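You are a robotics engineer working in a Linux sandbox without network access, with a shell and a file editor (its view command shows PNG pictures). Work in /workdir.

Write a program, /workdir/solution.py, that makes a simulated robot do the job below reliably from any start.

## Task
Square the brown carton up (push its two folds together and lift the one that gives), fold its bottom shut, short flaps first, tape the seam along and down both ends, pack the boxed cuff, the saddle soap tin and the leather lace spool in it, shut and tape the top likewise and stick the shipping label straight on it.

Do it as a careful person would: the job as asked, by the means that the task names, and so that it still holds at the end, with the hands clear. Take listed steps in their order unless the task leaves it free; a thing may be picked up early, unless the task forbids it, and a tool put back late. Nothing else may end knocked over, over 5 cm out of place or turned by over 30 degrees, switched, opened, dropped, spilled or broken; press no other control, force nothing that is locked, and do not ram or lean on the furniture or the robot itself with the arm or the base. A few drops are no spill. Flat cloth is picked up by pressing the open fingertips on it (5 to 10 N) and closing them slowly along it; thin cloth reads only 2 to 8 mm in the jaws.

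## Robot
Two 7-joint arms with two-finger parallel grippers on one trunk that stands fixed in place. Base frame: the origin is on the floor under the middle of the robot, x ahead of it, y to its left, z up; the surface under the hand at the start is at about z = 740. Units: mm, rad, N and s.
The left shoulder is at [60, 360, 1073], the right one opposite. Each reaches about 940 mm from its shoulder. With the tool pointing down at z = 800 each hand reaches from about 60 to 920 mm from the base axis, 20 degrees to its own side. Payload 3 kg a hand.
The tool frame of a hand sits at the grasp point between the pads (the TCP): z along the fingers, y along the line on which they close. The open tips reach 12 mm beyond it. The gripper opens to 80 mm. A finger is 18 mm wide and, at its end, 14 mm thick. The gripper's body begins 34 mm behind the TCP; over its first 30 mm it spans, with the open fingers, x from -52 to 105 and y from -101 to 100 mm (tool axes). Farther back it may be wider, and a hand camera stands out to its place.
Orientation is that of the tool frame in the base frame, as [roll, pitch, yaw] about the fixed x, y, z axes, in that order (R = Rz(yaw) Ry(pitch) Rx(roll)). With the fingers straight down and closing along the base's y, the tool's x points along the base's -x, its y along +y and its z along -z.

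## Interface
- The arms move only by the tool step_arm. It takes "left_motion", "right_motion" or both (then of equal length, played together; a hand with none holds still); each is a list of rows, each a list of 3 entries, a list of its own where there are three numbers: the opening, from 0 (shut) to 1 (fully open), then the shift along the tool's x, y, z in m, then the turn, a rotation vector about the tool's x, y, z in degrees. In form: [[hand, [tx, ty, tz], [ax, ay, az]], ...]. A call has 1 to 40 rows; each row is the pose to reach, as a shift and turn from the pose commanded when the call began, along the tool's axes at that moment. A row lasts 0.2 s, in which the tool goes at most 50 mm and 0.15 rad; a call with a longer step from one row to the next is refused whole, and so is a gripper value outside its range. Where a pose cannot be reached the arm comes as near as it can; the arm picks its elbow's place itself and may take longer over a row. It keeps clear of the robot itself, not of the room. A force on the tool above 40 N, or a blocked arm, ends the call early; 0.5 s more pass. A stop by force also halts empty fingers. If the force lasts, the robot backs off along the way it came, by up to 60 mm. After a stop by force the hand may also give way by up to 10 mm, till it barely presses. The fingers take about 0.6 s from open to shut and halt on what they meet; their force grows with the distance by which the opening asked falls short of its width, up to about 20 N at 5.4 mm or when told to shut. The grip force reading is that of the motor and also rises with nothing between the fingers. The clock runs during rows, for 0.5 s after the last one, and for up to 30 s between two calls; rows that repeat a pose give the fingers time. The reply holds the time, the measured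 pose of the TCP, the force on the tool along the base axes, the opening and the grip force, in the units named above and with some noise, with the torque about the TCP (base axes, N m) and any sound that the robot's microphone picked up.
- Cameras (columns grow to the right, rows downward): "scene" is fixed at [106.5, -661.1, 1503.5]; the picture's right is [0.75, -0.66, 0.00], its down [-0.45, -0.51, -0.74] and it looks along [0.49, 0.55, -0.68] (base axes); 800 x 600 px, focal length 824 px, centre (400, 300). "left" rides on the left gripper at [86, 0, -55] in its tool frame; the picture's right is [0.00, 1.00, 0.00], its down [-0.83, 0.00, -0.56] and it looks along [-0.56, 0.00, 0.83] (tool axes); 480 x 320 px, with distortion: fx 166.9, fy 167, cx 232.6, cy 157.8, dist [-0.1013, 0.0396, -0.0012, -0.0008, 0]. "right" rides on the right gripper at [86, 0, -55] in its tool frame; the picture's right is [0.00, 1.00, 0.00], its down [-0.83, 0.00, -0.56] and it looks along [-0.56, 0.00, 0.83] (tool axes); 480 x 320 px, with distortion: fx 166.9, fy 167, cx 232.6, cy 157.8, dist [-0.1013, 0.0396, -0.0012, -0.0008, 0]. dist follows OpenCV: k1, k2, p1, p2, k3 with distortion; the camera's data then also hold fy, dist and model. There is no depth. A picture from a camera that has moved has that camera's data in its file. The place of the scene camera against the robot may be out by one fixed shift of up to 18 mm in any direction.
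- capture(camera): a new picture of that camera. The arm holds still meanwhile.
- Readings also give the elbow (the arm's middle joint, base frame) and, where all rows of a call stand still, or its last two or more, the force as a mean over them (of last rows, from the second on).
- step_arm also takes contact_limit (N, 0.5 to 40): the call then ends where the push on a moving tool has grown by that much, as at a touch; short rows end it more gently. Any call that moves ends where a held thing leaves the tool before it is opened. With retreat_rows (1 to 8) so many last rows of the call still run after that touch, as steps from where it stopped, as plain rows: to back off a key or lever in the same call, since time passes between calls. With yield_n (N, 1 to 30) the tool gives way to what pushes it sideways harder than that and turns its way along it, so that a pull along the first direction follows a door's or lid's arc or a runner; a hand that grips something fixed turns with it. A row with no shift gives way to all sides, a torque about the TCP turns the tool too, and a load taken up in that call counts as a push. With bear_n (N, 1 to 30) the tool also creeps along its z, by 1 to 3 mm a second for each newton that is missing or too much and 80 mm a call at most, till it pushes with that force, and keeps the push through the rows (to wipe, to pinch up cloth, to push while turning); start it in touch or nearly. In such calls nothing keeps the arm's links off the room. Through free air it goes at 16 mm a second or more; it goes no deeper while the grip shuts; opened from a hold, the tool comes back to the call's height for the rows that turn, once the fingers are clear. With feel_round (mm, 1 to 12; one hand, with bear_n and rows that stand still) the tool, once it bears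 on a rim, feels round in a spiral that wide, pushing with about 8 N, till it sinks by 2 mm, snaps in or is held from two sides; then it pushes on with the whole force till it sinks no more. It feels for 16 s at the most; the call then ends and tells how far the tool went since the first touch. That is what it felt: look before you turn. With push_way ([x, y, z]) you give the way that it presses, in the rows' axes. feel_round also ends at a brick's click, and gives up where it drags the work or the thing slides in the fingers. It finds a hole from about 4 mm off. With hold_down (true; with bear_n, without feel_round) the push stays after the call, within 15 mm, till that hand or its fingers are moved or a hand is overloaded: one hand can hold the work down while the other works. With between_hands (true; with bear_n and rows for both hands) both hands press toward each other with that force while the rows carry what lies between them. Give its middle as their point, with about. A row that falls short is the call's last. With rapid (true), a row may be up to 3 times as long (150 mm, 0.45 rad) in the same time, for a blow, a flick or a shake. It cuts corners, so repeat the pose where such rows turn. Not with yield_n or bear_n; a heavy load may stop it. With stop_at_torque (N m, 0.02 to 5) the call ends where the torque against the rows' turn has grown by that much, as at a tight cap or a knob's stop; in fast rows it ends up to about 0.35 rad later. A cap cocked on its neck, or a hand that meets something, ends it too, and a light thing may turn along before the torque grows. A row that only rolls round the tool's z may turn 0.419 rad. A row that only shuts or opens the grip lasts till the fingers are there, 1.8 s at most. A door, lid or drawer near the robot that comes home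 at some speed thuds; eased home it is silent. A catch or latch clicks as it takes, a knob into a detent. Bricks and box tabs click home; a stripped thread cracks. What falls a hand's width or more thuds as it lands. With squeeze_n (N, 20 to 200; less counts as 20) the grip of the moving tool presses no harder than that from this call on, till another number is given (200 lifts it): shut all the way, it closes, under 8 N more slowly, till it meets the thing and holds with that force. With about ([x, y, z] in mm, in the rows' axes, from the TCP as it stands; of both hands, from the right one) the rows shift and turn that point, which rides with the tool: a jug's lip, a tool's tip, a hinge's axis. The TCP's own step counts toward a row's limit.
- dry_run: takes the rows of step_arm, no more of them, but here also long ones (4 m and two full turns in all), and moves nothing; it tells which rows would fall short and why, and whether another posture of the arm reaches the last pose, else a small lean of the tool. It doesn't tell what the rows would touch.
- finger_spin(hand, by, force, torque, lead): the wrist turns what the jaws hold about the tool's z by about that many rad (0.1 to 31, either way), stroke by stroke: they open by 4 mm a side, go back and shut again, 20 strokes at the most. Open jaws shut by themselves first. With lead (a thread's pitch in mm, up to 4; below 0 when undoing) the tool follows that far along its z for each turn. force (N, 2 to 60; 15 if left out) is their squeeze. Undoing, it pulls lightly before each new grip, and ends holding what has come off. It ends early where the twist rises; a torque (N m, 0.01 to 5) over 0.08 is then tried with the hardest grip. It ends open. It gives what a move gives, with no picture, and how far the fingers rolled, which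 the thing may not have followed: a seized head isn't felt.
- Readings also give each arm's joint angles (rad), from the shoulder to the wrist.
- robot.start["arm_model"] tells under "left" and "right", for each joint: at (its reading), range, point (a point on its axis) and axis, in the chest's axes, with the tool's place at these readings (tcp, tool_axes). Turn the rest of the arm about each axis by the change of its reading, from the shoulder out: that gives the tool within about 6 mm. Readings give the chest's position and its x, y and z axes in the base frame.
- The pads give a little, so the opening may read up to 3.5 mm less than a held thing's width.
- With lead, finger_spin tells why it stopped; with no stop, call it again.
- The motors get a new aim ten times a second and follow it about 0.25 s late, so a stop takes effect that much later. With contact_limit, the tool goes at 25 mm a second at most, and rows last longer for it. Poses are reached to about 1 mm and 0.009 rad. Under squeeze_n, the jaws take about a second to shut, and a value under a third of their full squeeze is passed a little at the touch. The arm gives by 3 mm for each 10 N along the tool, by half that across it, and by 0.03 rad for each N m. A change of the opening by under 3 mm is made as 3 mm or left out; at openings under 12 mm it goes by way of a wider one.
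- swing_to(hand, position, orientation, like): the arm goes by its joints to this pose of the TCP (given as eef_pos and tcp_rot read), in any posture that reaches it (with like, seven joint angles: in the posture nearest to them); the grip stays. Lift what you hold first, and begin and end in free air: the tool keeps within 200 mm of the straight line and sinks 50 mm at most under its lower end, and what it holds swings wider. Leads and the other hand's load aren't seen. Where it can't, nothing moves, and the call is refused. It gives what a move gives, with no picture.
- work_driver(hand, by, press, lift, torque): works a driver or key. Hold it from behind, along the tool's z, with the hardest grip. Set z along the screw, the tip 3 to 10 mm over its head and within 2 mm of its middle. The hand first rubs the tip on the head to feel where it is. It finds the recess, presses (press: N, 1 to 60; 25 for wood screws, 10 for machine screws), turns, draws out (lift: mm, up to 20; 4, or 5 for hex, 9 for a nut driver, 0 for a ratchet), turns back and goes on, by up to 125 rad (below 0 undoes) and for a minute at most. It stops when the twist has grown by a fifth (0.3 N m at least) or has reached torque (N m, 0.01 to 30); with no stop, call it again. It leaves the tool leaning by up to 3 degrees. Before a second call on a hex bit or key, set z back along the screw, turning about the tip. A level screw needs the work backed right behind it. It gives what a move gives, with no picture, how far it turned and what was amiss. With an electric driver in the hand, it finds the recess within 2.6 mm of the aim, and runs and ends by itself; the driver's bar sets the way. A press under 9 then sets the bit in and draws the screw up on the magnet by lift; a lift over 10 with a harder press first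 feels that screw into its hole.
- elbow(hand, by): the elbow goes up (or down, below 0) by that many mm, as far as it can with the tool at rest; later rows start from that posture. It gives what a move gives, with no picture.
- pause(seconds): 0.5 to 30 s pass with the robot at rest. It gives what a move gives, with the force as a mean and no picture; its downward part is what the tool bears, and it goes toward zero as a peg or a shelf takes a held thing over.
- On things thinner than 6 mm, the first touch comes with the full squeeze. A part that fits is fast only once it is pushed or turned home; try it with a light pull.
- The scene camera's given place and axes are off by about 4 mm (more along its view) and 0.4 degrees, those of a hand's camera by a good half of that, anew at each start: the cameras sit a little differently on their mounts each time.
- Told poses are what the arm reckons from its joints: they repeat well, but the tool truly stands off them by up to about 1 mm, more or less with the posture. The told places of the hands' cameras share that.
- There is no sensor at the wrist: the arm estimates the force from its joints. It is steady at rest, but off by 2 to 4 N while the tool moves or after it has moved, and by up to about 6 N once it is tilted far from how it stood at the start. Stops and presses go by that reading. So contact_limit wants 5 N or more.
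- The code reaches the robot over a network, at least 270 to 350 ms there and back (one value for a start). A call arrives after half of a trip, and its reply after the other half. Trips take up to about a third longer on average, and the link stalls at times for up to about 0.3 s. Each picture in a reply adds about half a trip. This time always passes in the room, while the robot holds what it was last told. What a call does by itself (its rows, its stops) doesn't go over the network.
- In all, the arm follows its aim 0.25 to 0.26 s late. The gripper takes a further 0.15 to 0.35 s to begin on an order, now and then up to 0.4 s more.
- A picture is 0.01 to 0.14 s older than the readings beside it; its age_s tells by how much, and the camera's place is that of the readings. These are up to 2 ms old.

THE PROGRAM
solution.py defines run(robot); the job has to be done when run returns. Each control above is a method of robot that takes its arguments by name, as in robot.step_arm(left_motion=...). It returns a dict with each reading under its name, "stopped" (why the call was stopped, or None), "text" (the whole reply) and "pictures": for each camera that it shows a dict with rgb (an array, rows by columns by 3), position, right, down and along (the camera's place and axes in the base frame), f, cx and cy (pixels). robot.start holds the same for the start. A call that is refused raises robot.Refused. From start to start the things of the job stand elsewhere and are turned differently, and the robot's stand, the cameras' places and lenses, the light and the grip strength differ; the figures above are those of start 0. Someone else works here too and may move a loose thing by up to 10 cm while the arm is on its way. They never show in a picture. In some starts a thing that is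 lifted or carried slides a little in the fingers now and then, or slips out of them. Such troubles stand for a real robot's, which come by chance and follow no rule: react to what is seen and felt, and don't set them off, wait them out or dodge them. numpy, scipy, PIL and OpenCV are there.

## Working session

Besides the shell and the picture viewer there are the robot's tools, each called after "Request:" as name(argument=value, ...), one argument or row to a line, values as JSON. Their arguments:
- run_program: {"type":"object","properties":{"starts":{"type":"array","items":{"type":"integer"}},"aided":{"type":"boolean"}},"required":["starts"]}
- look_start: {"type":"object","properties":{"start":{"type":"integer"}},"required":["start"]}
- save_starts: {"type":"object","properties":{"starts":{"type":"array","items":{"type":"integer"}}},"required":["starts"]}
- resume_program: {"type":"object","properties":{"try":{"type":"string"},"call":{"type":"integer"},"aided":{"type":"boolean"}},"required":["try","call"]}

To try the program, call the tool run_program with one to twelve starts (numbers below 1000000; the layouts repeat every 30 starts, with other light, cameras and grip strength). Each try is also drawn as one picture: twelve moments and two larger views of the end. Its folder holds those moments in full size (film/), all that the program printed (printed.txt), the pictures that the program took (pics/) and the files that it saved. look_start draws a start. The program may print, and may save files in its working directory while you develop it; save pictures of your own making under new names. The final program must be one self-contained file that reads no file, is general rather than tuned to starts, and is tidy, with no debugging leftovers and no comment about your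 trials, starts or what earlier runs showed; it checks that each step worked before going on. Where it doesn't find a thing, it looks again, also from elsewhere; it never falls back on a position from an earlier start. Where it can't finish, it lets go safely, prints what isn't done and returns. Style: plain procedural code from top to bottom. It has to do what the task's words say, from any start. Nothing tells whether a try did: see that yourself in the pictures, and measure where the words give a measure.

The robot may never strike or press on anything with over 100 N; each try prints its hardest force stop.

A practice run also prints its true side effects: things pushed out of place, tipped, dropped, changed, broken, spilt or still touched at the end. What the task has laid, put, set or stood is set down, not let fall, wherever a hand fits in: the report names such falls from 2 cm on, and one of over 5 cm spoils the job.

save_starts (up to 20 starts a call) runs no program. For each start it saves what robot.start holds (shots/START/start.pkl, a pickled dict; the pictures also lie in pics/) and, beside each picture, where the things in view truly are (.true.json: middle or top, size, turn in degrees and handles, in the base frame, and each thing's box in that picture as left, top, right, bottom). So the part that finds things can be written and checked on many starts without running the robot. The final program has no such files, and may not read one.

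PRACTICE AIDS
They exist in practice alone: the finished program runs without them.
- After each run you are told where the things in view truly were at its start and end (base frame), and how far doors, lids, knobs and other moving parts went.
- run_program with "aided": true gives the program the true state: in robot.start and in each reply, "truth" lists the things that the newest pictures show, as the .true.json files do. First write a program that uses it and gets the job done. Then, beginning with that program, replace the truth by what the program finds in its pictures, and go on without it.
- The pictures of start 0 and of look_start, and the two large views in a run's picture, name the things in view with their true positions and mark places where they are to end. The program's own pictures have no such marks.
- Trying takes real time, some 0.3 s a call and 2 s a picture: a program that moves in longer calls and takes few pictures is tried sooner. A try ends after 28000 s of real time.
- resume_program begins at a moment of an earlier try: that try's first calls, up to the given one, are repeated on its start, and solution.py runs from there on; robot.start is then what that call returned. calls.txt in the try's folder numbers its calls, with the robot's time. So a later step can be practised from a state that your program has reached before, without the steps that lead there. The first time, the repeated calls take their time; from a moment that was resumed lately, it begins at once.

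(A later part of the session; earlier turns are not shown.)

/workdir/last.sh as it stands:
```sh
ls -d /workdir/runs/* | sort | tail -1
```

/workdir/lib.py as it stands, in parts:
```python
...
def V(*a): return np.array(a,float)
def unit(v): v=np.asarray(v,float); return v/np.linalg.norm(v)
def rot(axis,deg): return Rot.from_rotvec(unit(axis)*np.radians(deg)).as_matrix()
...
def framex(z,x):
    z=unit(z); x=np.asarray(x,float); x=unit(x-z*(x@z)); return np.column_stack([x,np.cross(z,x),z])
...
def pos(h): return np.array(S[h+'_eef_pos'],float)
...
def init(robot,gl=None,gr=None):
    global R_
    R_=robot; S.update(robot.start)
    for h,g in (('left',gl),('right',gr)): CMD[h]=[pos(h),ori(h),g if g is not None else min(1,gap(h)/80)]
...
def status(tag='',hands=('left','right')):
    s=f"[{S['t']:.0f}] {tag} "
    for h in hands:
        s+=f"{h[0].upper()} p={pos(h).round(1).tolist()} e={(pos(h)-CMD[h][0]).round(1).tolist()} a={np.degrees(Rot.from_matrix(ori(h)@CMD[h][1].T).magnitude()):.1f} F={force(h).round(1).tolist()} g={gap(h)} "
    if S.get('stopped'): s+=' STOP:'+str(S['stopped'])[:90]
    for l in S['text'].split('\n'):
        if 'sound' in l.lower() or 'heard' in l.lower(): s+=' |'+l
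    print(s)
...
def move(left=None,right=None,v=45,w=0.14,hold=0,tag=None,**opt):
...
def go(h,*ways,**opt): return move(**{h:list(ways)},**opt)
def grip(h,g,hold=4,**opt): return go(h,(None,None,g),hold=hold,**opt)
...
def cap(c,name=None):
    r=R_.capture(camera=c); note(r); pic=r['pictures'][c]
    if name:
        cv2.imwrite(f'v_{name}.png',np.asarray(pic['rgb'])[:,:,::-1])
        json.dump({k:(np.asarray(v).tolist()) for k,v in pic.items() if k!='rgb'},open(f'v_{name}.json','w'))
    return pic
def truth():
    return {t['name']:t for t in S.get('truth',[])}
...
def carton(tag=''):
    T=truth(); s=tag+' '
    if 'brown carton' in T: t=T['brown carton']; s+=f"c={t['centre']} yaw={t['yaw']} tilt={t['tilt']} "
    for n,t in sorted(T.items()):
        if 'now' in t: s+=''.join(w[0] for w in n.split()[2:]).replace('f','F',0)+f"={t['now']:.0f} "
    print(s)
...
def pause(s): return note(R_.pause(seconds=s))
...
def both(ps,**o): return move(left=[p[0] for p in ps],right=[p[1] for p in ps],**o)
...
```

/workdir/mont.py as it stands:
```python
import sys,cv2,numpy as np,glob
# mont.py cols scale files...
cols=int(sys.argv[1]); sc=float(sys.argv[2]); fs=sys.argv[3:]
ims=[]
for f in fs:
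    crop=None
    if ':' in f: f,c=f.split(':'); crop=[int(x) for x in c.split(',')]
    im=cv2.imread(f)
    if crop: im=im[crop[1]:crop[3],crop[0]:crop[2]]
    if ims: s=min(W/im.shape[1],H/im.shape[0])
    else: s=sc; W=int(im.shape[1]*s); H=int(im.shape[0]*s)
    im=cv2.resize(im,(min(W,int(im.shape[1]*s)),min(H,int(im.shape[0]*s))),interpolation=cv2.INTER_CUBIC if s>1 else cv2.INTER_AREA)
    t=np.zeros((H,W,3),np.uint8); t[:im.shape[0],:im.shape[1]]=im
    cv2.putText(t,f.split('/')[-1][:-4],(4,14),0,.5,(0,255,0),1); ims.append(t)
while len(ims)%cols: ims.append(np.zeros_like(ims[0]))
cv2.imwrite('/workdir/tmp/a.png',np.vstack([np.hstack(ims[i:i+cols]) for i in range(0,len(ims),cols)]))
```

View /workdir/start0/pics/000_scene.png

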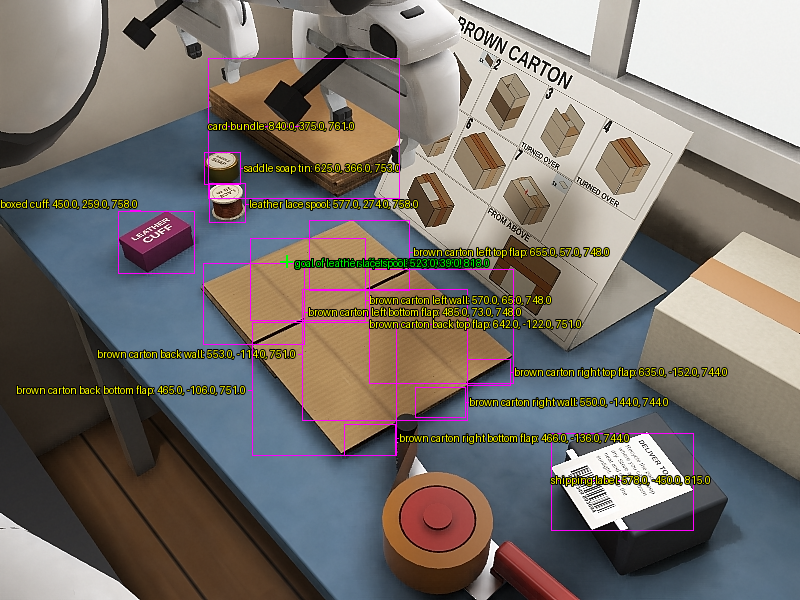

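```bash
cd /workdir && cat >> lib.py <<'EOF'
def tipat(point,R,n,g=0,th=12):
    "TCP so that the fingertip corner reaching farthest against n lies at point"
    d=R.T@(-np.asarray(n,float)); s=np.where(np.abs(d)>.05,np.sign(d),0)
    return np.asarray(point,float)-R@V(9*s[0],(g/2+th)*s[1],12)
def box():
    T=truth(); a=V(*T['brown carton left wall']['centre']); b=V(*T['brown carton right wall']['centre'])
    u=b-a; u[2]=0; return (a+b)/2,unit(u)
EOF
cat > solution.py <<'EOF'
import sys; sys.path.insert(0,'/workdir')
from lib import *
def run(robot):
    init(robot,gr=0)
    c=V(472,124.5,913); u=rot(Z,-84)@X; v=np.cross(Z,u)
    t=np.radians(50)
    def ps(phi,r=55,back=0):
        out=[]; a=np.radians(phi)
        for d in (-u,u):
            R=framex(-d*np.sin(t)-Z*np.cos(t),-v)
            e=-d*np.sin(a)+Z*np.cos(a); n=d*np.cos(a)+Z*np.sin(a)
            out.append((tipat(c+d*106.7+e*r+n*(2+back),R,n),R,0))
        return out
    p=ps(0,back=25)
    both([[(q[0]+Z*60,q[1],0) for q in p],p],tag='pre'); cap('scene'); carton()
    for top in (30,60,90,100):
        both([ps(a) for a in range(0,top+1,10)],v=15,tag=f'fold{top}'); cap('scene',f'f{top}'); carton()
        both([ps(a) for a in range(top,-1,-10)],v=15); carton('  back'); pause(3); carton('  later')
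EOF
```

```text
(no output)
```

Request:
resume_program(
  try="012_start26",
  call=62,
  aided=true,
)

```text
start 26: the program ran to its end; ended at 168 s after 18 calls; force stops 4, the hardest at 50 N; side effects: order carton left bottom is still touched; order carton right bottom is still touched; picture: runs/014_start26/film.png
truly, at the start (base frame, mm): brown carton middle [500.0, 95.0, 742.0], turned -90.0 degrees; boxed cuff middle [588.0, 428.0, 758.0], turned -116.0 degrees; brown carton inside top [455.0, 95.0, 818.0], turned -90.0 degrees; saddle soap tin middle [660.0, 239.0, 753.0], turned -30.0 degrees; leather lace spool middle [465.0, 386.0, 758.0], turned 152.0 degrees; shipping label middle [610.0, -365.0, 815.0], turned -90.0 degrees; brown carton back wall middle [500.0, -55.0, 751.0], turned to 178.0 degrees (shut 90.0, open 0.0); brown carton back bottom flap middle [411.0, -55.0, 751.0], turned to 0.0 degrees (shut 90.0, open 0.0); brown carton back top flap middle [589.0, -55.0, 751.0], turned to 0.0 degrees (shut 90.0, open 0.0); red tape gun middle [440.0, -381.0, 769.0], turned 90.0 degrees; brown carton front bottom flap middle [411.0, 95.0, 742.0], turned to 0.0 degrees (shut 90.0, open 0.0); brown carton front top flap middle [589.0, 95.0, 742.0], turned to 0.0 degrees (shut 90.0, open 0.0); brown carton left wall middle [500.0, 125.0, 748.0], turned to 2.0 degrees (shut 90.0, open 0.0); label feeder middle [636.0, -365.0, 777.0], turned -90.0 degrees; brown carton left bottom flap middle [415.0, 125.0, 748.0], turned to 0.0 degrees (shut 90.0, open 0.0); brown carton left top flap middle [585.0, 125.0, 748.0], turned to 0.0 degrees (shut 90.0, open 0.0)
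truly, at the end (base frame, mm): brown carton middle [407.0, 71.0, 866.0], turned -83.0 degrees; boxed cuff middle [588.0, 428.0, 758.0], turned -116.0 degrees; brown carton inside top [483.0, 80.0, 911.0], turned -83.0 degrees; saddle soap tin middle [660.0, 239.0, 753.0], turned -30.0 degrees; leather lace spool middle [465.0, 385.0, 758.0], turned 153.0 degrees; shipping label middle [610.0, -365.0, 815.0], turned -90.0 degrees; brown carton left bottom flap middle [473.0, 159.0, 943.0], turned to 39.9 degrees (shut 90.0, open 0.0); brown carton right bottom flap middle [493.0, -1.0, 939.0], turned to 46.7 degrees (shut 90.0, open 0.0); brown carton left wall middle [471.0, 184.0, 866.0], turned to 88.5 degrees (shut 90.0, open 0.0); brown carton back bottom flap middle [560.0, 85.0, 955.0], turned to 0.1 degrees (shut 90.0, open 0.0); brown carton front bottom flap middle [408.0, 71.0, 955.0], turned to 1.5 degrees (shut 90.0, open 0.0); brown carton back wall middle [560.0, 85.0, 866.0], turned to 91.5 degrees (shut 90.0, open 0.0); brown carton right wall middle [496.0, -28.0, 866.0], turned to 88.5 degrees (shut 90.0, open 0.0); brown carton left top flap middle [471.0, 184.0, 782.0], turned to 0.0 degrees (shut 90.0, open 0.0); brown carton front top flap middle [406.0, 71.0, 778.0], turned to -1.5 degrees (shut 90.0, open 0.0); brown carton right top flap middle [496.0, -28.0, 781.0], turned to 0.0 degrees (shut 90.0, open 0.0)
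truly, parts that move: brown carton back wall turns from 90 (shut) to 0 (open) degrees: 178 at the start, 89.6 to 178 on the way, 91.5 at the end; brown carton back bottom flap turns from 90 (shut) to 0 (open) degrees: 0 at the start, 0 to 0.1 on the way, 0.1 at the end; brown carton back top flap turns from 90 (shut) to 0 (open) degrees: 0 at the start, 0 to 0 on the way, 0 at the end; brown carton front bottom flap turns from 90 (shut) to 0 (open) degrees: 0 at the start, 0 to 1.5 on the way, 1.5 at the end; brown carton front top flap turns from 90 (shut) to 0 (open) degrees: 0 at the start, -2 to 1.5 on the way, -1.5 at the end; brown carton left wall turns from 90 (shut) to 0 (open) degrees: 2 at the start, 2 to 90.4 on the way, 88.5 at the end; brown carton left bottom flap turns from 90 (shut) to 0 (open) degrees: 0 at the start, 0 to 53 on the way, 39.9 at the end; brown carton left top flap turns from 90 (shut) to 0 (open) degrees: 0 at the start, 0 to 0 on the way, 0 at the end
 116.0, 866.0] yaw=-84.0 tilt=90 bbf=0 bw=90 fbf=0 ftf=1 lbf=28 ltf=0 lw=90 rbf=27 rtf=0 rw=90 
  back c=[395.0, 117.0, 866.0] yaw=-85.0 tilt=90 bbf=0 bw=90 fbf=0 ftf=1 lbf=11 ltf=0 lw=90 rbf=11 rtf=0 rw=90 
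  later c=[395.0, 117.0, 866.0] yaw=-85.0 tilt=90 bbf=0 bw=90 fbf=0 ftf=1 lbf=11 ltf=0 lw=90 rbf=11 rtf=0 rw=90 
[142] fold60 L p=[466.0, 189.1, 960.1] e=[0.4, 3.4, 1.0] a=0.3 F=[1.4, 7.4, -1.7] g=0.0 R p=[479.4, 61.3, 962.0] e=[1.0, -2.0, 2.9] a=0.4 F=[-2.0, -1.7, 6.1] g=0.0 
 c=[398.0, 97.0, 867.0] yaw=-84.0 tilt=90 bbf=0 bw=90 fbf=1 ftf=2 lbf=41 ltf=0 lw=90 rbf=66 rtf=0 rw=90 
  back c=[398.0, 91.0, 866.0] yaw=-84.0 tilt=90 bbf=0 bw=90 fbf=1 ftf=1 lbf=19 ltf=0 lw=90 rbf=34 rtf=0 rw=90 
  later c=[398.0, 91.0, 866.0] yaw=-84.0 tilt=90 bbf=0 bw=90 fbf=1 ftf=1 lbf=19 ltf=0 lw=90 rbf=34 rtf=0 rw=90 
[152] fold90 L p=[469.1, 178.2, 945.2] e=[0.0, 0.0, 0.0] a=0.0 F=[2.6, 1.9, -0.9] g=0.0 R p=[482.3, 68.7, 955.2] e=[0.0, 0.0, 0.0] a=0.0 F=[-3.2, 2.3, 8.5] g=0.0  STOP:stopped in row 11 (right hand): the force on the tool passed its limit at 44 N (the readin
 c=[404.0, 78.0, 866.0] yaw=-84.0 tilt=90 bbf=0 bw=91 fbf=2 ftf=-1 lbf=48 ltf=0 lw=89 rbf=61 rtf=0 rw=89 
[154]  L p=[470.5, 177.3, 942.6] e=[0.0, 0.0, 0.0] a=0.0 F=[3.5, 2.8, 1.0] g=0.0 R p=[483.5, 69.4, 957.0] e=[0.0, 0.0, 0.0] a=0.0 F=[-2.6, 3.6, 8.4] g=0.0  STOP:stopped in row 3 (right hand): the force on the tool passed its limit at 46 N (the reading
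  back c=[406.0, 77.0, 866.0] yaw=-84.0 tilt=90 bbf=0 bw=91 fbf=2 ftf=-1 lbf=53 ltf=0 lw=89 rbf=59 rtf=0 rw=89 
  later c=[405.0, 77.0, 866.0] yaw=-84.0 tilt=90 bbf=0 bw=91 fbf=2 ftf=-1 lbf=53 ltf=0 lw=89 rbf=59 rtf=0 rw=89 
[162] fold100 L p=[465.4, 180.6, 945.6] e=[0.0, 0.0, 0.0] a=0.0 F=[1.9, 2.1, -4.2] g=0.0 R p=[483.4, 66.6, 960.1] e=[0.0, 0.0, 0.0] a=0.0 F=[-2.4, 2.1, 6.8] g=0.0  STOP:stopped in row 16 (right hand): the force on the tool passed its limit at 50 N (the readin
 c=[405.0, 71.0, 866.0] yaw=-83.0 tilt=90 bbf=0 bw=91 fbf=2 ftf=-0 lbf=34 ltf=0 lw=89 rbf=55 rtf=0 rw=89 
[164]  L p=[467.0, 179.8, 939.3] e=[0.0, 0.0, 0.0] a=0.0 F=[2.1, 0.9, -1.5] g=0.0 R p=[486.3, 67.1, 959.6] e=[0.0, 0.0, 0.0] a=0.0 F=[-3.3, 3.1, 8.2] g=0.0  STOP:stopped in row 3 (right hand): the force on the tool passed its limit at 46 N (the reading
  back c=[408.0, 71.0, 866.0] yaw=-83.0 tilt=90 bbf=0 bw=92 fbf=2 ftf=-2 lbf=40 ltf=0 lw=88 rbf=47 rtf=0 rw=88 
  later c=[407.0, 71.0, 866.0] yaw=-83.0 tilt=90 bbf=0 bw=92 fbf=2 ftf=-2 lbf=40 ltf=0 lw=88 rbf=47 rtf=0 rw=88
```

```bash
cd /workdir && cat runs/014_start26/printed.txt | head -8 && python mont.py 2 1.5 runs/014_start26/v_f30.png:200,100,600,400 runs/014_start26/v_f60.png:200,100,600,400 runs/014_start26/v_f90.png:200,100,600,400 runs/014_start26/v_f100.png:200,100,600,400
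```

```text
[131] pre L p=[456.3, 274.4, 966.6] e=[0.0, 0.1, 0.1] a=0.2 F=[3.4, 1.5, -2.3] g=0.0 R p=[487.9, -25.0, 967.0] e=[0.2, 0.3, 0.5] a=0.0 F=[-2.1, 2.6, 1.7] g=0.0 
 c=[395.0, 117.0, 866.0] yaw=-84.0 tilt=90 bbf=0 bw=90 fbf=0 ftf=1 lbf=0 ltf=0 lw=90 rbf=0 rtf=0 rw=90 
[133] fold30 L p=[462.3, 223.7, 960.7] e=[0.5, 1.9, 0.5] a=0.3 F=[0.6, 5.2, -0.7] g=0.0 R p=[483.5, 25.0, 961.5] e=[1.3, -2.2, 1.3] a=0.1 F=[-2.3, -1.2, 2.0] g=0.0 
 c=[396.0, 116.0, 866.0] yaw=-84.0 tilt=90 bbf=0 bw=90 fbf=0 ftf=1 lbf=28 ltf=0 lw=90 rbf=27 rtf=0 rw=90 
  back c=[395.0, 117.0, 866.0] yaw=-85.0 tilt=90 bbf=0 bw=90 fbf=0 ftf=1 lbf=11 ltf=0 lw=90 rbf=11 rtf=0 rw=90 
  later c=[395.0, 117.0, 866.0] yaw=-85.0 tilt=90 bbf=0 bw=90 fbf=0 ftf=1 lbf=11 ltf=0 lw=90 rbf=11 rtf=0 rw=90 
[142] fold60 L p=[466.0, 189.1, 960.1] e=[0.4, 3.4, 1.0] a=0.3 F=[1.4, 7.4, -1.7] g=0.0 R p=[479.4, 61.3, 962.0] e=[1.0, -2.0, 2.9] a=0.4 F=[-2.0, -1.7, 6.1] g=0.0 
 c=[398.0, 97.0, 867.0] yaw=-84.0 tilt=90 bbf=0 bw=90 fbf=1 ftf=2 lbf=41 ltf=0 lw=90 rbf=66 rtf=0 rw=90 
```

View /workdir/tmp/a.png

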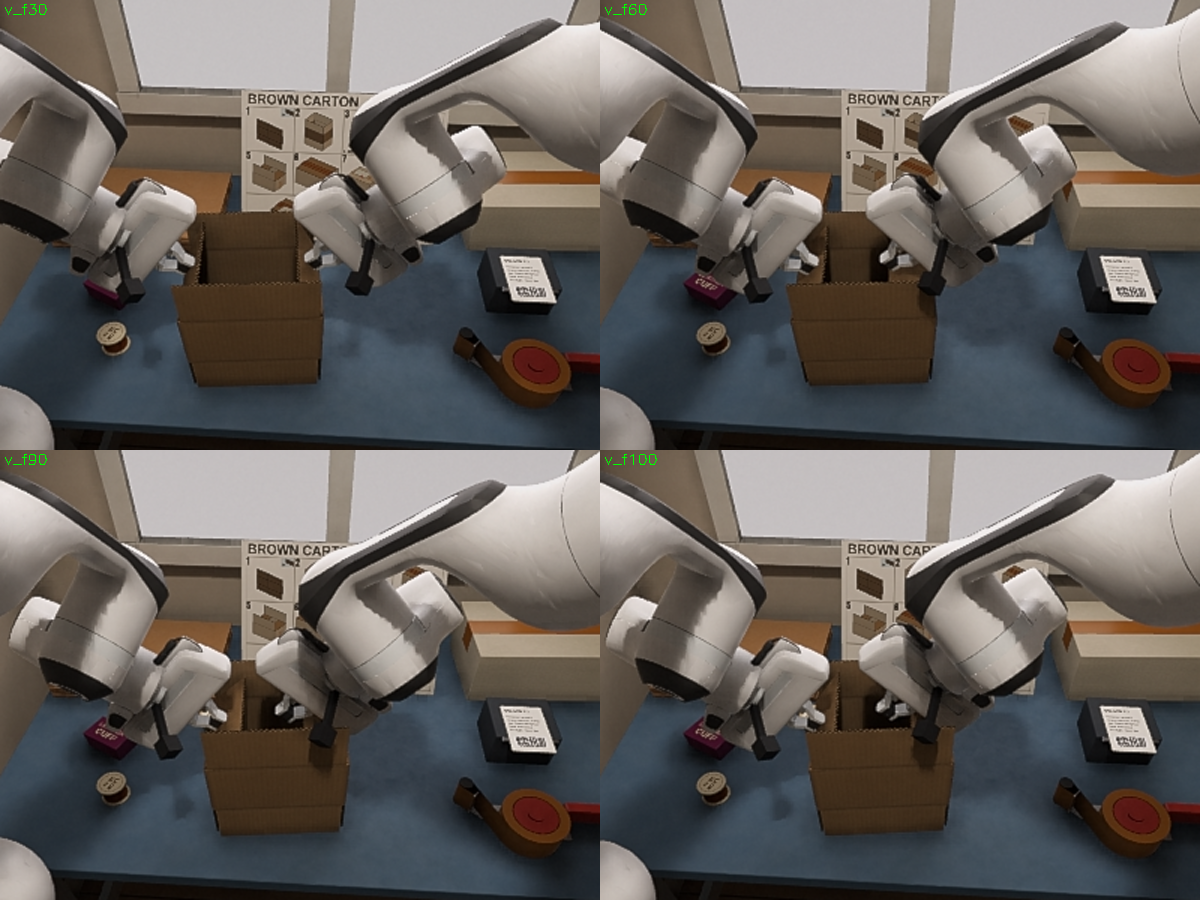

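```bash
cd /workdir && cat >> lib.py <<'EOF'
def fingerat(point,R,n,side,g=80):
    "TCP so that the tip of the finger on the given side (a direction) touches a plane with normal n at point"
    sg=np.sign(R[:,1]@side); C=np.array([[x,sg*y,12] for x in(-9,9) for y in(g/2,g/2+14)])@R.T
    m=C.mean(0); return np.asarray(point,float)-m+n*((m-C)@n).max()
EOF
cat > solution.py <<'EOF'
import sys; sys.path.insert(0,'/workdir')
from lib import *
def run(robot):
    init(robot,gr=0)
    c=V(472,124.5,913); u=rot(Z,-84)@X; v=np.cross(Z,u)
    t=np.radians(18); ga=np.radians(15)
    def ps(phi,r,back=0):
        out=[]; a=np.radians(phi)
        for d in (-u,u):
            dd=d*np.cos(ga)+v*np.sin(ga)
            R=framex(-dd*np.sin(t)-Z*np.cos(t),-v*np.cos(ga)+d*np.sin(ga))
            e=-d*np.sin(a)+Z*np.cos(a); n=d*np.cos(a)+Z*np.sin(a)
            out.append((fingerat(c+d*106.7+e*r+n*(2+back),R,n,-d),R,1))
        return out
    p=ps(0,68,back=15)
    both([[(q[0]+Z*60,q[1],1) for q in p],p],tag='pre'); cap('scene'); carton()
    rr=lambda a: np.interp(a,[0,20,45,70,90,135],[66,58,48,40,36,42])
    for lo,hi in ((0,30),(30,60),(60,90),(90,120),(120,130),(130,140)):
        r=both([ps(a,rr(a)) for a in range(lo,hi+1,10)],v=15,tag=f'fold{hi}'); carton()
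        if r['stopped']: break
    cap('scene','a')
    move(left=[pos('left')+Z*130],right=[pos('right')+Z*130],tag='up'); cap('scene','b'); carton()
EOF
```

```text
(no output)
```

Request:
resume_program(
  try="012_start26",
  call=62,
  aided=true,
)

```text
start 26: the program ran to its end; ended at 144 s after 11 calls; force stops 0; side effects: none; picture: runs/015_start26/film.png
truly, at the start (base frame, mm): brown carton middle [500.0, 95.0, 742.0], turned -90.0 degrees; boxed cuff middle [588.0, 428.0, 758.0], turned -116.0 degrees; brown carton inside top [455.0, 95.0, 818.0], turned -90.0 degrees; saddle soap tin middle [660.0, 239.0, 753.0], turned -30.0 degrees; leather lace spool middle [465.0, 386.0, 758.0], turned 152.0 degrees; shipping label middle [610.0, -365.0, 815.0], turned -90.0 degrees; brown carton back wall middle [500.0, -55.0, 751.0], turned to 178.0 degrees (shut 90.0, open 0.0); brown carton back bottom flap middle [411.0, -55.0, 751.0], turned to 0.0 degrees (shut 90.0, open 0.0); brown carton back top flap middle [589.0, -55.0, 751.0], turned to 0.0 degrees (shut 90.0, open 0.0); red tape gun middle [440.0, -381.0, 769.0], turned 90.0 degrees; brown carton front bottom flap middle [411.0, 95.0, 742.0], turned to 0.0 degrees (shut 90.0, open 0.0); brown carton front top flap middle [589.0, 95.0, 742.0], turned to 0.0 degrees (shut 90.0, open 0.0); brown carton left wall middle [500.0, 125.0, 748.0], turned to 2.0 degrees (shut 90.0, open 0.0); label feeder middle [636.0, -365.0, 777.0], turned -90.0 degrees; brown carton left bottom flap middle [415.0, 125.0, 748.0], turned to 0.0 degrees (shut 90.0, open 0.0); brown carton left top flap middle [585.0, 125.0, 748.0], turned to 0.0 degrees (shut 90.0, open 0.0)
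truly, at the end (base frame, mm): brown carton middle [396.0, 118.0, 866.0], turned -85.0 degrees; boxed cuff middle [588.0, 428.0, 758.0], turned -116.0 degrees; brown carton inside top [472.0, 125.0, 911.0], turned -85.0 degrees; saddle soap tin middle [660.0, 239.0, 753.0], turned -30.0 degrees; leather lace spool middle [465.0, 385.0, 758.0], turned 153.0 degrees; shipping label middle [610.0, -365.0, 815.0], turned -90.0 degrees; brown carton left bottom flap middle [466.0, 195.0, 925.0], turned to 72.6 degrees (shut 90.0, open 0.0); brown carton right bottom flap middle [479.0, 55.0, 925.0], turned to 72.0 degrees (shut 90.0, open 0.0); brown carton back bottom flap middle [549.0, 133.0, 955.0], turned to 0.1 degrees (shut 90.0, open 0.0); brown carton left wall middle [462.0, 232.0, 866.0], turned to 90.0 degrees (shut 90.0, open 0.0); brown carton right wall middle [483.0, 19.0, 866.0], turned to 90.0 degrees (shut 90.0, open 0.0); brown carton front bottom flap middle [396.0, 118.0, 955.0], turned to 0.2 degrees (shut 90.0, open 0.0); brown carton back wall middle [549.0, 133.0, 866.0], turned to 90.0 degrees (shut 90.0, open 0.0); brown carton left top flap middle [462.0, 232.0, 782.0], turned to 0.0 degrees (shut 90.0, open 0.0); brown carton right top flap middle [482.0, 19.0, 782.0], turned to 0.0 degrees (shut 90.0, open 0.0); brown carton front top flap middle [396.0, 118.0, 778.0], turned to 0.7 degrees (shut 90.0, open 0.0)
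truly, parts that move: brown carton back wall turns from 90 (shut) to 0 (open) degrees: 178 at the start, 89.6 to 178 on the way, 90 at the end; brown carton back bottom flap turns from 90 (shut) to 0 (open) degrees: 0 at the start, 0 to 0.1 on the way, 0.1 at the end; brown carton back top flap turns from 90 (shut) to 0 (open) degrees: 0 at the start, 0 to 0 on the way, 0 at the end; brown carton front bottom flap turns from 90 (shut) to 0 (open) degrees: 0 at the start, 0 to 0.2 on the way, 0.2 at the end; brown carton front top flap turns from 90 (shut) to 0 (open) degrees: 0 at the start, 0 to 1.1 on the way, 0.7 at the end; brown carton left wall turns from 90 (shut) to 0 (open) degrees: 2 at the start, 2 to 90.4 on the way, 90 at the end; brown carton left bottom flap turns from 90 (shut) to 0 (open) degrees: 0 at the start, 0 to 135.3 on the way, 72.6 at the end; brown carton left top flap turns from 90 (shut) to 0 (open) degrees: 0 at the start, 0 to 0 on the way, 0 at the end
[131] pre L p=[465.1, 304.0, 978.1] e=[-0.6, -0.0, 0.2] a=0.3 F=[-0.1, 1.2, -2.0] g=80.0 R p=[502.8, -52.5, 978.7] e=[-0.4, -0.1, 0.8] a=0.3 F=[-0.9, 2.1, 1.8] g=79.6 
 c=[395.0, 117.0, 866.0] yaw=-84.0 tilt=90 bbf=0 bw=90 fbf=0 ftf=1 lbf=0 ltf=0 lw=90 rbf=0 rtf=0 rw=90 
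[134] fold30 L p=[470.7, 259.3, 962.6] e=[0.2, 0.4, 1.7] a=0.5 F=[1.7, 3.9, 4.7] g=80.0 R p=[498.9, -7.6, 964.1] e=[0.5, -0.3, 3.2] a=0.6 F=[-1.5, 0.4, 5.5] g=79.6 
 c=[395.0, 117.0, 866.0] yaw=-84.0 tilt=90 bbf=0 bw=90 fbf=0 ftf=1 lbf=28 ltf=0 lw=90 rbf=27 rtf=0 rw=90 
[136] fold60 L p=[472.8, 242.6, 937.0] e=[0.7, -0.9, 1.6] a=0.6 F=[-0.4, -0.5, 4.4] g=80.0 R p=[497.0, 8.6, 939.2] e=[0.2, 0.4, 3.8] a=0.8 F=[-2.8, 3.4, 8.0] g=80.0 
 c=[396.0, 117.0, 866.0] yaw=-84.0 tilt=90 bbf=0 bw=90 fbf=0 ftf=1 lbf=58 ltf=0 lw=90 rbf=56 rtf=0 rw=90 
[137] fold90 L p=[472.7, 241.5, 916.3] e=[0.5, -1.1, 2.2] a=0.6 F=[0.7, 1.0, 5.1] g=80.0 R p=[496.8, 10.6, 917.4] e=[0.1, 1.6, 3.3] a=0.8 F=[-2.7, 2.8, 6.3] g=80.0 
 c=[396.0, 117.0, 866.0] yaw=-84.0 tilt=90 bbf=0 bw=90 fbf=0 ftf=1 lbf=85 ltf=0 lw=90 rbf=83 rtf=0 rw=90 
[139] fold120 L p=[472.7, 239.1, 898.9] e=[0.2, -0.8, 1.9] a=0.8 F=[1.5, 1.5, 4.0] g=80.0 R p=[496.6, 12.7, 900.5] e=[0.2, 1.0, 3.5] a=0.6 F=[-2.6, 0.9, 6.6] g=80.0 
 c=[396.0, 117.0, 866.0] yaw=-84.0 tilt=90 bbf=0 bw=90 fbf=0 ftf=0 lbf=115 ltf=0 lw=90 rbf=113 rtf=0 rw=90 
[140] fold130 L p=[472.9, 240.2, 891.8] e=[0.5, -0.8, 1.4] a=0.8 F=[0.2, -0.3, 2.7] g=80.0 R p=[496.8, 11.8, 893.6] e=[0.2, 1.2, 3.2] a=0.6 F=[-1.9, 1.1, 6.7] g=80.0 
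 c=[396.0, 117.0, 866.0] yaw=-84.0 tilt=90 bbf=0 bw=90 fbf=0 ftf=0 lbf=126 ltf=0 lw=90 rbf=124 rtf=0 rw=90 
[142] fold140 L p=[472.2, 242.6, 885.8] e=[0.1, -1.3, 1.6] a=0.7 F=[1.9, -1.6, 1.8] g=80.0 R p=[497.1, 9.1, 887.4] e=[0.2, 1.4, 3.2] a=0.6 F=[-2.4, 2.9, 5.1] g=80.0 
 c=[396.0, 117.0, 866.0] yaw=-84.0 tilt=90 bbf=0 bw=90 fbf=0 ftf=1 lbf=135 ltf=0 lw=90 rbf=135 rtf=0 rw=90 
[144] up L p=[472.5, 242.7, 1015.3] e=[0.3, 0.1, -0.5] a=0.4 F=[1.2, 1.3, -3.7] g=80.0 R p=[497.0, 9.3, 1017.5] e=[-0.1, 0.2, 0.1] a=0.1 F=[-0.8, 3.1, 1.1] g=79.6 
 c=[396.0, 118.0, 866.0] yaw=-85.0 tilt=90 bbf=0 bw=90 fbf=0 ftf=1 lbf=73 ltf=0 lw=90 rbf=72 rtf=0 rw=90
```

```bash
cd /workdir && cat $(./last.sh)/printed.txt
```

```text
bash: ./last.sh: Permission denied
cat: /printed.txt: No such file or directory
```

```bash
cd /workdir && chmod +x last.sh && cat last.sh
cat > solution.py <<'EOF'
import sys; sys.path.insert(0,'/workdir')
from lib import *
def run(robot):
    init(robot,1,1)
    c=V(472,125,917); u=rot(Z,-85)@X; v=np.cross(Z,u)
    R=framex(-Z,-u)
    p=c-v*76.7+Z*50
    move(left=[V(450,420,1100)],right=[(V(470,-30,1080),None,.5)],tag='clear')
    go('right',(p+Z*80,R),p,tag='at'); grip('right',0,tag='grip'); print(S['right_joint angles'])
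    c2=V(500,100,917)
    ways=[(p+Z*12,R)]
    for k in range(1,7):
        Q=rot(Z,85*k/6); ways.append((c+(c2-c)*k/6+Q@(p-c)+Z*12,Q@R))
    ways.append(ways[-1][0]-Z*12)
    go('right',*ways,tag='turned'); print(S['right_joint angles']); cap('scene','a'); carton()
    grip('right',.5); go('right',pos('right')+Z*80,tag='up'); carton(); print(box())
    c,u=box(); c[2]=917; v=np.cross(Z,u)
    if v[1]<0: v=-v
    t=np.radians(25)
    def ps(phi,r,back=0):
        out=[]; a=np.radians(phi)
        for d in (v,-v):
            R=framex(-d*np.sin(t)-Z*np.cos(t),-X+v*v[0])
            e=-d*np.sin(a)+Z*np.cos(a); n=d*np.cos(a)+Z*np.sin(a)
            out.append((fingerat(c+d*76.7+e*r+n*(2+back),R,n,-d),R,1))
        return out
    p=ps(0,68,back=15)
    both([[(q[0]+Z*60,q[1],1) for q in p],p],tag='pre'); cap('scene'); carton()
    rr=lambda a: np.interp(a,[0,20,45,70,90,135],[66,58,46,34,26,26])
    for lo,hi in ((0,10),(10,20),(20,30),(30,60),(60,80),(80,90),(90,100)):
        r=both([ps(a,rr(a)) for a in range(lo,hi+1,10)],v=15,tag=f'fold{hi}'); carton()
        if r['stopped']: break
    cap('scene','b')
    move(left=[pos('left')+Z*100+v*30],right=[pos('right')+Z*100-v*30],tag='up'); cap('scene','c'); carton()
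EOF
tail -3 runs/015_start26/calls.txt
```

```text
ls -d /workdir/runs/* | sort | tail -1
71 142.0 s capture
72 143.7 s step_arm
73 144.1 s capture
```

Request:
resume_program(
  try="015_start26",
  call=73,
  aided=true,
)

```text
start 26: the program ran to its end; ended at 172 s after 15 calls; force stops 1, the hardest at 46 N; side effects: none; picture: runs/016_start26/film.png
truly, at the start (base frame, mm): brown carton middle [500.0, 95.0, 742.0], turned -90.0 degrees; boxed cuff middle [588.0, 428.0, 758.0], turned -116.0 degrees; brown carton inside top [455.0, 95.0, 818.0], turned -90.0 degrees; saddle soap tin middle [660.0, 239.0, 753.0], turned -30.0 degrees; leather lace spool middle [465.0, 386.0, 758.0], turned 152.0 degrees; shipping label middle [610.0, -365.0, 815.0], turned -90.0 degrees; brown carton back wall middle [500.0, -55.0, 751.0], turned to 178.0 degrees (shut 90.0, open 0.0); brown carton back bottom flap middle [411.0, -55.0, 751.0], turned to 0.0 degrees (shut 90.0, open 0.0); brown carton back top flap middle [589.0, -55.0, 751.0], turned to 0.0 degrees (shut 90.0, open 0.0); red tape gun middle [440.0, -381.0, 769.0], turned 90.0 degrees; brown carton front bottom flap middle [411.0, 95.0, 742.0], turned to 0.0 degrees (shut 90.0, open 0.0); brown carton front top flap middle [589.0, 95.0, 742.0], turned to 0.0 degrees (shut 90.0, open 0.0); brown carton left wall middle [500.0, 125.0, 748.0], turned to 2.0 degrees (shut 90.0, open 0.0); label feeder middle [636.0, -365.0, 777.0], turned -90.0 degrees; brown carton left bottom flap middle [415.0, 125.0, 748.0], turned to 0.0 degrees (shut 90.0, open 0.0); brown carton left top flap middle [585.0, 125.0, 748.0], turned to 0.0 degrees (shut 90.0, open 0.0)
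truly, at the end (base frame, mm): brown carton middle [493.0, 14.0, 866.0], turned 0.0 degrees; boxed cuff middle [588.0, 428.0, 758.0], turned -116.0 degrees; brown carton inside top [493.0, 90.0, 911.0], turned 0.0 degrees; saddle soap tin middle [660.0, 239.0, 753.0], turned -30.0 degrees; leather lace spool middle [465.0, 385.0, 758.0], turned 153.0 degrees; shipping label middle [610.0, -365.0, 815.0], turned -90.0 degrees; brown carton front bottom flap middle [493.0, 14.0, 955.0], turned to 1.1 degrees (shut 90.0, open 0.0); brown carton back bottom flap middle [492.0, 167.0, 955.0], turned to 1.2 degrees (shut 90.0, open 0.0); brown carton right bottom flap middle [563.0, 90.0, 925.0], turned to 71.3 degrees (shut 90.0, open 0.0); brown carton left bottom flap middle [422.0, 91.0, 925.0], turned to 71.9 degrees (shut 90.0, open 0.0); brown carton back wall middle [492.0, 167.0, 866.0], turned to 89.7 degrees (shut 90.0, open 0.0); brown carton right wall middle [599.0, 91.0, 866.0], turned to 90.3 degrees (shut 90.0, open 0.0); brown carton left wall middle [385.0, 90.0, 866.0], turned to 90.3 degrees (shut 90.0, open 0.0); brown carton front top flap middle [493.0, 14.0, 778.0], turned to 1.2 degrees (shut 90.0, open 0.0); brown carton back top flap middle [492.0, 167.0, 778.0], turned to 0.6 degrees (shut 90.0, open 0.0); brown carton right top flap middle [599.0, 91.0, 782.0], turned to 0.0 degrees (shut 90.0, open 0.0)
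truly, parts that move: brown carton back wall turns from 90 (shut) to 0 (open) degrees: 178 at the start, 89.6 to 178 on the way, 89.7 at the end; brown carton back bottom flap turns from 90 (shut) to 0 (open) degrees: 0 at the start, 0 to 9.2 on the way, 1.2 at the end; brown carton back top flap turns from 90 (shut) to 0 (open) degrees: 0 at the start, -0.4 to 0.6 on the way, 0.6 at the end; brown carton front bottom flap turns from 90 (shut) to 0 (open) degrees: 0 at the start, 0 to 9.3 on the way, 1.1 at the end; brown carton front top flap turns from 90 (shut) to 0 (open) degrees: 0 at the start, 0 to 1.2 on the way, 1.2 at the end; brown carton left wall turns from 90 (shut) to 0 (open) degrees: 2 at the start, 2 to 90.4 on the way, 90.3 at the end; brown carton left bottom flap turns from 90 (shut) to 0 (open) degrees: 0 at the start, 0 to 135.3 on the way, 71.9 at the end; brown carton left top flap turns from 90 (shut) to 0 (open) degrees: 0 at the start, 0 to 0 on the way, 0 at the end
[146] clear L p=[450.0, 420.3, 1100.6] e=[0.0, 0.3, 0.6] a=0.2 F=[-0.8, -0.6, -3.0] g=80.0 R p=[469.5, -29.7, 1079.8] e=[-0.5, 0.3, -0.2] a=0.1 F=[-1.6, 2.1, 1.2] g=39.8 
[152] at R p=[395.8, 118.3, 966.7] e=[0.2, -0.0, -0.3] a=0.3 F=[-0.1, 0.6, 1.8] g=39.8 
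[154] grip R p=[395.7, 118.3, 966.8] e=[0.1, -0.0, -0.2] a=0.2 F=[-0.1, 0.6, 1.7] g=3.1 
[-0.953, -1.199, 1.546, 1.955, 1.213, 1.457, 1.737]
[158] turned R p=[499.5, 23.4, 967.3] e=[-0.5, 0.1, 0.3] a=0.6 F=[-0.4, 2.0, -1.2] g=3.1 
[-1.192, -0.977, 1.656, 1.979, 1.037, 1.278, 0.087]
 c=[500.0, 23.0, 866.0] yaw=0.0 tilt=90 bbf=0 bw=93 fbf=0 lbf=72 ltf=0 lw=87 rbf=72 rtf=0 rw=87 
[162] up R p=[500.1, 23.3, 1047.0] e=[0.4, 0.1, 0.0] a=0.3 F=[-1.4, 1.2, -0.7] g=40.0 
 c=[500.0, 23.0, 866.0] yaw=0.0 tilt=90 bbf=0 bw=93 fbf=0 lbf=72 ltf=0 lw=87 rbf=72 rtf=0 rw=87 
(array([504. ,  99.5, 866. ]), array([ 0.99998908, -0.00467285,  0.        ]))
[164] pre L p=[504.2, 247.1, 977.0] e=[-0.5, -0.1, 1.0] a=0.3 F=[0.1, 1.1, -2.1] g=80.0 R p=[502.5, -48.3, 976.1] e=[-0.8, -0.1, 0.1] a=0.2 F=[-2.5, 2.2, 1.3] g=80.0 
 c=[500.0, 23.0, 866.0] yaw=0.0 tilt=90 bbf=0 bw=93 fbf=0 lbf=72 ltf=0 lw=87 rbf=72 rtf=0 rw=87 
[167] fold10 L p=[504.6, 222.9, 972.2] e=[0.0, 2.2, 1.8] a=0.3 F=[-3.3, 7.1, 3.3] g=79.6 R p=[504.1, -23.0, 971.5] e=[0.7, -1.3, 1.1] a=0.3 F=[-0.9, -1.1, 3.4] g=79.6 
 c=[501.0, 23.0, 866.0] yaw=-2.0 tilt=90 bbf=8 bw=90 fbf=8 lbf=73 ltf=0 lw=90 rbf=72 rtf=0 rw=90 
[168] fold20 L p=[505.3, 218.3, 971.0] e=[0.8, 7.7, 6.1] a=1.4 F=[-5.2, 20.9, 9.9] g=78.1 R p=[504.6, -19.4, 970.3] e=[1.1, -7.8, 5.4] a=1.4 F=[-6.3, -18.3, 14.2] g=78.1 
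 c=[502.0, 22.0, 866.0] yaw=-2.0 tilt=90 bbf=9 bw=90 fbf=9 lbf=73 ltf=0 lw=90 rbf=72 rtf=0 rw=90 
[169] fold30 L p=[507.2, 219.8, 969.8] e=[0.0, 0.0, 0.0] a=0.0 F=[1.3, 12.7, -2.2] g=78.6 R p=[507.0, -20.7, 969.1] e=[0.0, 0.0, 0.0] a=0.0 F=[-1.5, -7.8, 2.4] g=78.8  STOP:stopped in row 2 (left hand): the force on the tool passed its limit at 46 N (the readings
 c=[504.0, 23.0, 866.0] yaw=-2.0 tilt=90 bbf=9 bw=90 fbf=9 lbf=73 ltf=0 lw=90 rbf=72 rtf=0 rw=90 
[171] up L p=[506.8, 245.2, 1068.8] e=[-0.5, -4.6, -1.0] a=0.8 F=[-0.3, 0.1, -2.3] g=80.0 R p=[506.3, -45.9, 1068.8] e=[-0.6, 4.8, -0.3] a=0.7 F=[-0.9, 4.8, 1.4] g=80.0 
 c=[493.0, 14.0, 866.0] yaw=0.0 tilt=90 bbf=1 bw=90 fbf=1 ftf=1 lbf=72 ltf=0 lw=90 rbf=71 rtf=0 rw=90
```

```bash
cd /workdir
cat > solution.py <<'EOF'
import sys; sys.path.insert(0,'/workdir')
from lib import *
def run(robot):
    init(robot,1,1)
    c=V(472,125,913); u=rot(Z,-85)@X; v=np.cross(Z,u)
    ga=np.radians(15)
    def ps(phi,r,back=0,t=18):
        out=[]; a=np.radians(phi); t=np.radians(t)
        for d in (-u,u):
            dd=d*np.cos(ga)+v*np.sin(ga)
            R=framex(-dd*np.sin(t)-Z*np.cos(t),-v*np.cos(ga)+d*np.sin(ga))
            e=-d*np.sin(a)+Z*np.cos(a); n=d*np.cos(a)+Z*np.sin(a)
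            out.append((fingerat(c+d*106.7+e*r+n*(2+back),R,n,-d),R,1))
        return out
    cap('scene')
    def rel(tag):
        both([ps(a,38) for a in (120,90,60)],v=20); carton('  '+tag)
    both([ps(a,38) for a in (60,90,120,140)],v=20,tag='140'); carton(); rel('again')
    both([ps(a,38) for a in (90,120,140)],v=20); pause(20); status('held'); carton(); rel('held 20 s')
    for top in (150,160,170):
        r=both([ps(a,38,t=8) for a in range(90,top+1,10)],v=12,tag=str(top)); carton(); rel('rest')
        if r['stopped']: break
    move(left=[pos('left')+Z*100],right=[pos('right')+Z*100],tag='up'); cap('scene','c'); carton()
EOF
```

```text
(no output)
```

Request:
resume_program(
  try="015_start26",
  call=73,
  aided=true,
)

```text
start 26: the program ran to its end; ended at 190 s after 14 calls; force stops 0; side effects: none; picture: runs/017_start26/film.png
truly, at the start (base frame, mm): brown carton middle [500.0, 95.0, 742.0], turned -90.0 degrees; boxed cuff middle [588.0, 428.0, 758.0], turned -116.0 degrees; brown carton inside top [455.0, 95.0, 818.0], turned -90.0 degrees; saddle soap tin middle [660.0, 239.0, 753.0], turned -30.0 degrees; leather lace spool middle [465.0, 386.0, 758.0], turned 152.0 degrees; shipping label middle [610.0, -365.0, 815.0], turned -90.0 degrees; brown carton back wall middle [500.0, -55.0, 751.0], turned to 178.0 degrees (shut 90.0, open 0.0); brown carton back bottom flap middle [411.0, -55.0, 751.0], turned to 0.0 degrees (shut 90.0, open 0.0); brown carton back top flap middle [589.0, -55.0, 751.0], turned to 0.0 degrees (shut 90.0, open 0.0); red tape gun middle [440.0, -381.0, 769.0], turned 90.0 degrees; brown carton front bottom flap middle [411.0, 95.0, 742.0], turned to 0.0 degrees (shut 90.0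, open 0.0); brown carton front top flap middle [589.0, 95.0, 742.0], turned to 0.0 degrees (shut 90.0, open 0.0); brown carton left wall middle [500.0, 125.0, 748.0], turned to 2.0 degrees (shut 90.0, open 0.0); label feeder middle [636.0, -365.0, 777.0], turned -90.0 degrees; brown carton left bottom flap middle [415.0, 125.0, 748.0], turned to 0.0 degrees (shut 90.0, open 0.0); brown carton left top flap middle [585.0, 125.0, 748.0], turned to 0.0 degrees (shut 90.0, open 0.0)
truly, at the end (base frame, mm): brown carton middle [394.0, 121.0, 866.0], turned -84.0 degrees; boxed cuff middle [588.0, 428.0, 758.0], turned -116.0 degrees; brown carton inside top [470.0, 129.0, 911.0], turned -84.0 degrees; saddle soap tin middle [660.0, 239.0, 753.0], turned -30.0 degrees; leather lace spool middle [465.0, 385.0, 758.0], turned 153.0 degrees; shipping label middle [610.0, -365.0, 815.0], turned -90.0 degrees; brown carton left bottom flap middle [462.0, 195.0, 911.0], turned to 92.6 degrees (shut 90.0, open 0.0); brown carton right bottom flap middle [478.0, 58.0, 910.0], turned to 94.6 degrees (shut 90.0, open 0.0); brown carton back bottom flap middle [547.0, 131.0, 955.0], turned to 0.1 degrees (shut 90.0, open 0.0); brown carton right wall middle [481.0, 20.0, 866.0], turned to 88.1 degrees (shut 90.0, open 0.0); brown carton left wall middle [460.0, 233.0, 866.0], turned to 88.1 degrees (shut 90.0, open 0.0); brown carton front bottom flap middle [394.0, 121.0, 955.0], turned to 0.2 degrees (shut 90.0, open 0.0); brown carton back wall middle [547.0, 131.0, 866.0], turned to 91.9 degrees (shut 90.0, open 0.0); brown carton right top flap middle [481.0, 20.0, 782.0], turned to 0.0 degrees (shut 90.0, open 0.0); brown carton left top flap middle [460.0, 233.0, 782.0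], turned to -0.0 degrees (shut 90.0, open 0.0); brown carton back top flap middle [546.0, 131.0, 778.0], turned to 0.7 degrees (shut 90.0, open 0.0)
truly, parts that move: brown carton back wall turns from 90 (shut) to 0 (open) degrees: 178 at the start, 90 to 178 on the way, 91.9 at the end; brown carton back bottom flap turns from 90 (shut) to 0 (open) degrees: 0 at the start, 0 to 0.1 on the way, 0.1 at the end; brown carton back top flap turns from 90 (shut) to 0 (open) degrees: 0 at the start, 0 to 0.7 on the way, 0.7 at the end; brown carton front bottom flap turns from 90 (shut) to 0 (open) degrees: 0 at the start, 0 to 0.2 on the way, 0.2 at the end; brown carton front top flap turns from 90 (shut) to 0 (open) degrees: 0 at the start, 0 to 0.9 on the way, 0.9 at the end; brown carton left wall turns from 90 (shut) to 0 (open) degrees: 2 at the start, 2 to 90 on the way, 88.1 at the end; brown carton left bottom flap turns from 90 (shut) to 0 (open) degrees: 0 at the start, 0 to 164.8 on the way, 92.6 at the end; brown carton left top flap turns from 90 (shut) to 0 (open) degrees: 0 at the start, 0 to 0 on the way, -0 at the end
[148] 140 L p=[474.5, 247.3, 887.9] e=[0.6, 0.4, 0.6] a=0.3 F=[-0.9, -1.1, 3.8] g=80.0 R p=[494.7, 6.4, 889.3] e=[-0.4, 1.1, 2.0] a=0.4 F=[-1.1, 5.0, 4.2] g=80.0 
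 c=[396.0, 118.0, 866.0] yaw=-85.0 tilt=90 bbf=0 bw=90 fbf=0 ftf=1 lbf=138 ltf=0 lw=90 rbf=136 rtf=0 rw=90 
  again c=[396.0, 118.0, 866.0] yaw=-84.0 tilt=90 bbf=0 bw=90 fbf=0 ftf=1 lbf=76 ltf=0 lw=90 rbf=75 rtf=0 rw=90 
[172] held L p=[474.4, 247.1, 888.5] e=[0.5, 0.2, 1.2] a=0.2 F=[-0.1, -1.4, 0.8] g=80.0 R p=[494.5, 6.3, 888.9] e=[-0.6, 1.0, 1.6] a=0.5 F=[-1.3, 2.4, 5.2] g=80.0 
 c=[396.0, 118.0, 866.0] yaw=-84.0 tilt=90 bbf=0 bw=90 fbf=0 ftf=1 lbf=137 ltf=-0 lw=90 rbf=136 rtf=0 rw=90 
  held 20 s c=[396.0, 118.0, 866.0] yaw=-84.0 tilt=90 bbf=0 bw=90 fbf=0 ftf=1 lbf=83 ltf=-0 lw=90 rbf=82 rtf=0 rw=90 
[176] 150 L p=[474.3, 250.7, 891.5] e=[0.8, -0.3, 0.9] a=0.4 F=[-1.0, -2.6, 2.3] g=80.0 R p=[495.2, 2.2, 891.6] e=[-0.2, 1.0, 1.0] a=0.5 F=[-2.1, 4.0, 6.3] g=80.0 
 c=[396.0, 119.0, 866.0] yaw=-84.0 tilt=90 bbf=0 bw=91 fbf=0 ftf=1 lbf=146 ltf=-0 lw=89 rbf=148 rtf=0 rw=89 
  rest c=[395.0, 120.0, 866.0] yaw=-84.0 tilt=90 bbf=0 bw=91 fbf=0 ftf=1 lbf=85 ltf=-0 lw=89 rbf=85 rtf=0 rw=89 
[181] 160 L p=[474.0, 255.3, 887.6] e=[0.9, -0.4, 1.3] a=0.2 F=[-1.2, -1.4, 2.2] g=80.0 R p=[495.5, -2.0, 887.2] e=[-0.3, 1.5, 0.9] a=0.3 F=[-0.7, 4.8, 2.1] g=80.0 
 c=[396.0, 121.0, 866.0] yaw=-84.0 tilt=90 bbf=0 bw=92 fbf=0 ftf=1 lbf=155 ltf=-0 lw=88 rbf=159 rtf=0 rw=88 
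  rest c=[395.0, 122.0, 866.0] yaw=-84.0 tilt=90 bbf=0 bw=92 fbf=0 ftf=1 lbf=88 ltf=-0 lw=88 rbf=90 rtf=0 rw=88 
[185] 170 L p=[473.5, 261.0, 884.4] e=[0.9, -0.4, 1.6] a=0.4 F=[0.0, -1.8, 1.1] g=80.0 R p=[495.0, -7.7, 883.5] e=[-1.3, 1.5, 0.7] a=0.4 F=[-1.0, 4.8, 3.5] g=80.0 
 c=[394.0, 121.0, 866.0] yaw=-84.0 tilt=90 bbf=0 bw=92 fbf=0 ftf=1 lbf=165 ltf=-0 lw=88 rbf=170 rtf=0 rw=88 
  rest c=[394.0, 121.0, 866.0] yaw=-84.0 tilt=90 bbf=0 bw=92 fbf=0 ftf=1 lbf=93 ltf=-0 lw=88 rbf=95 rtf=0 rw=88 
[189] up L p=[473.6, 249.0, 1033.3] e=[0.0, 0.4, 0.3] a=0.1 F=[-0.7, 1.3, -2.9] g=80.0 R p=[495.1, 3.2, 1032.2] e=[0.3, 0.0, -0.1] a=0.5 F=[-1.8, 1.8, -0.4] g=79.6 
 c=[394.0, 121.0, 866.0] yaw=-84.0 tilt=90 bbf=0 bw=92 fbf=0 ftf=1 lbf=93 ltf=-0 lw=88 rbf=95 rtf=0 rw=88
```

```bash
cd /workdir
cp runs/016_start26/solution.py solution.py && sed -i 's/c=V(472,125,917); u=rot(Z,-85)@X/c=V(470.5,126.5,917); u=rot(Z,-84)@X/; s/85\*k/84*k/; s/((0,10),(10,20),(20,30),(30,60)/((0,20),(20,30),(30,60)/' solution.py && tail -1 runs/017_start26/calls.txt
```

```text
87 189.3 s capture
```

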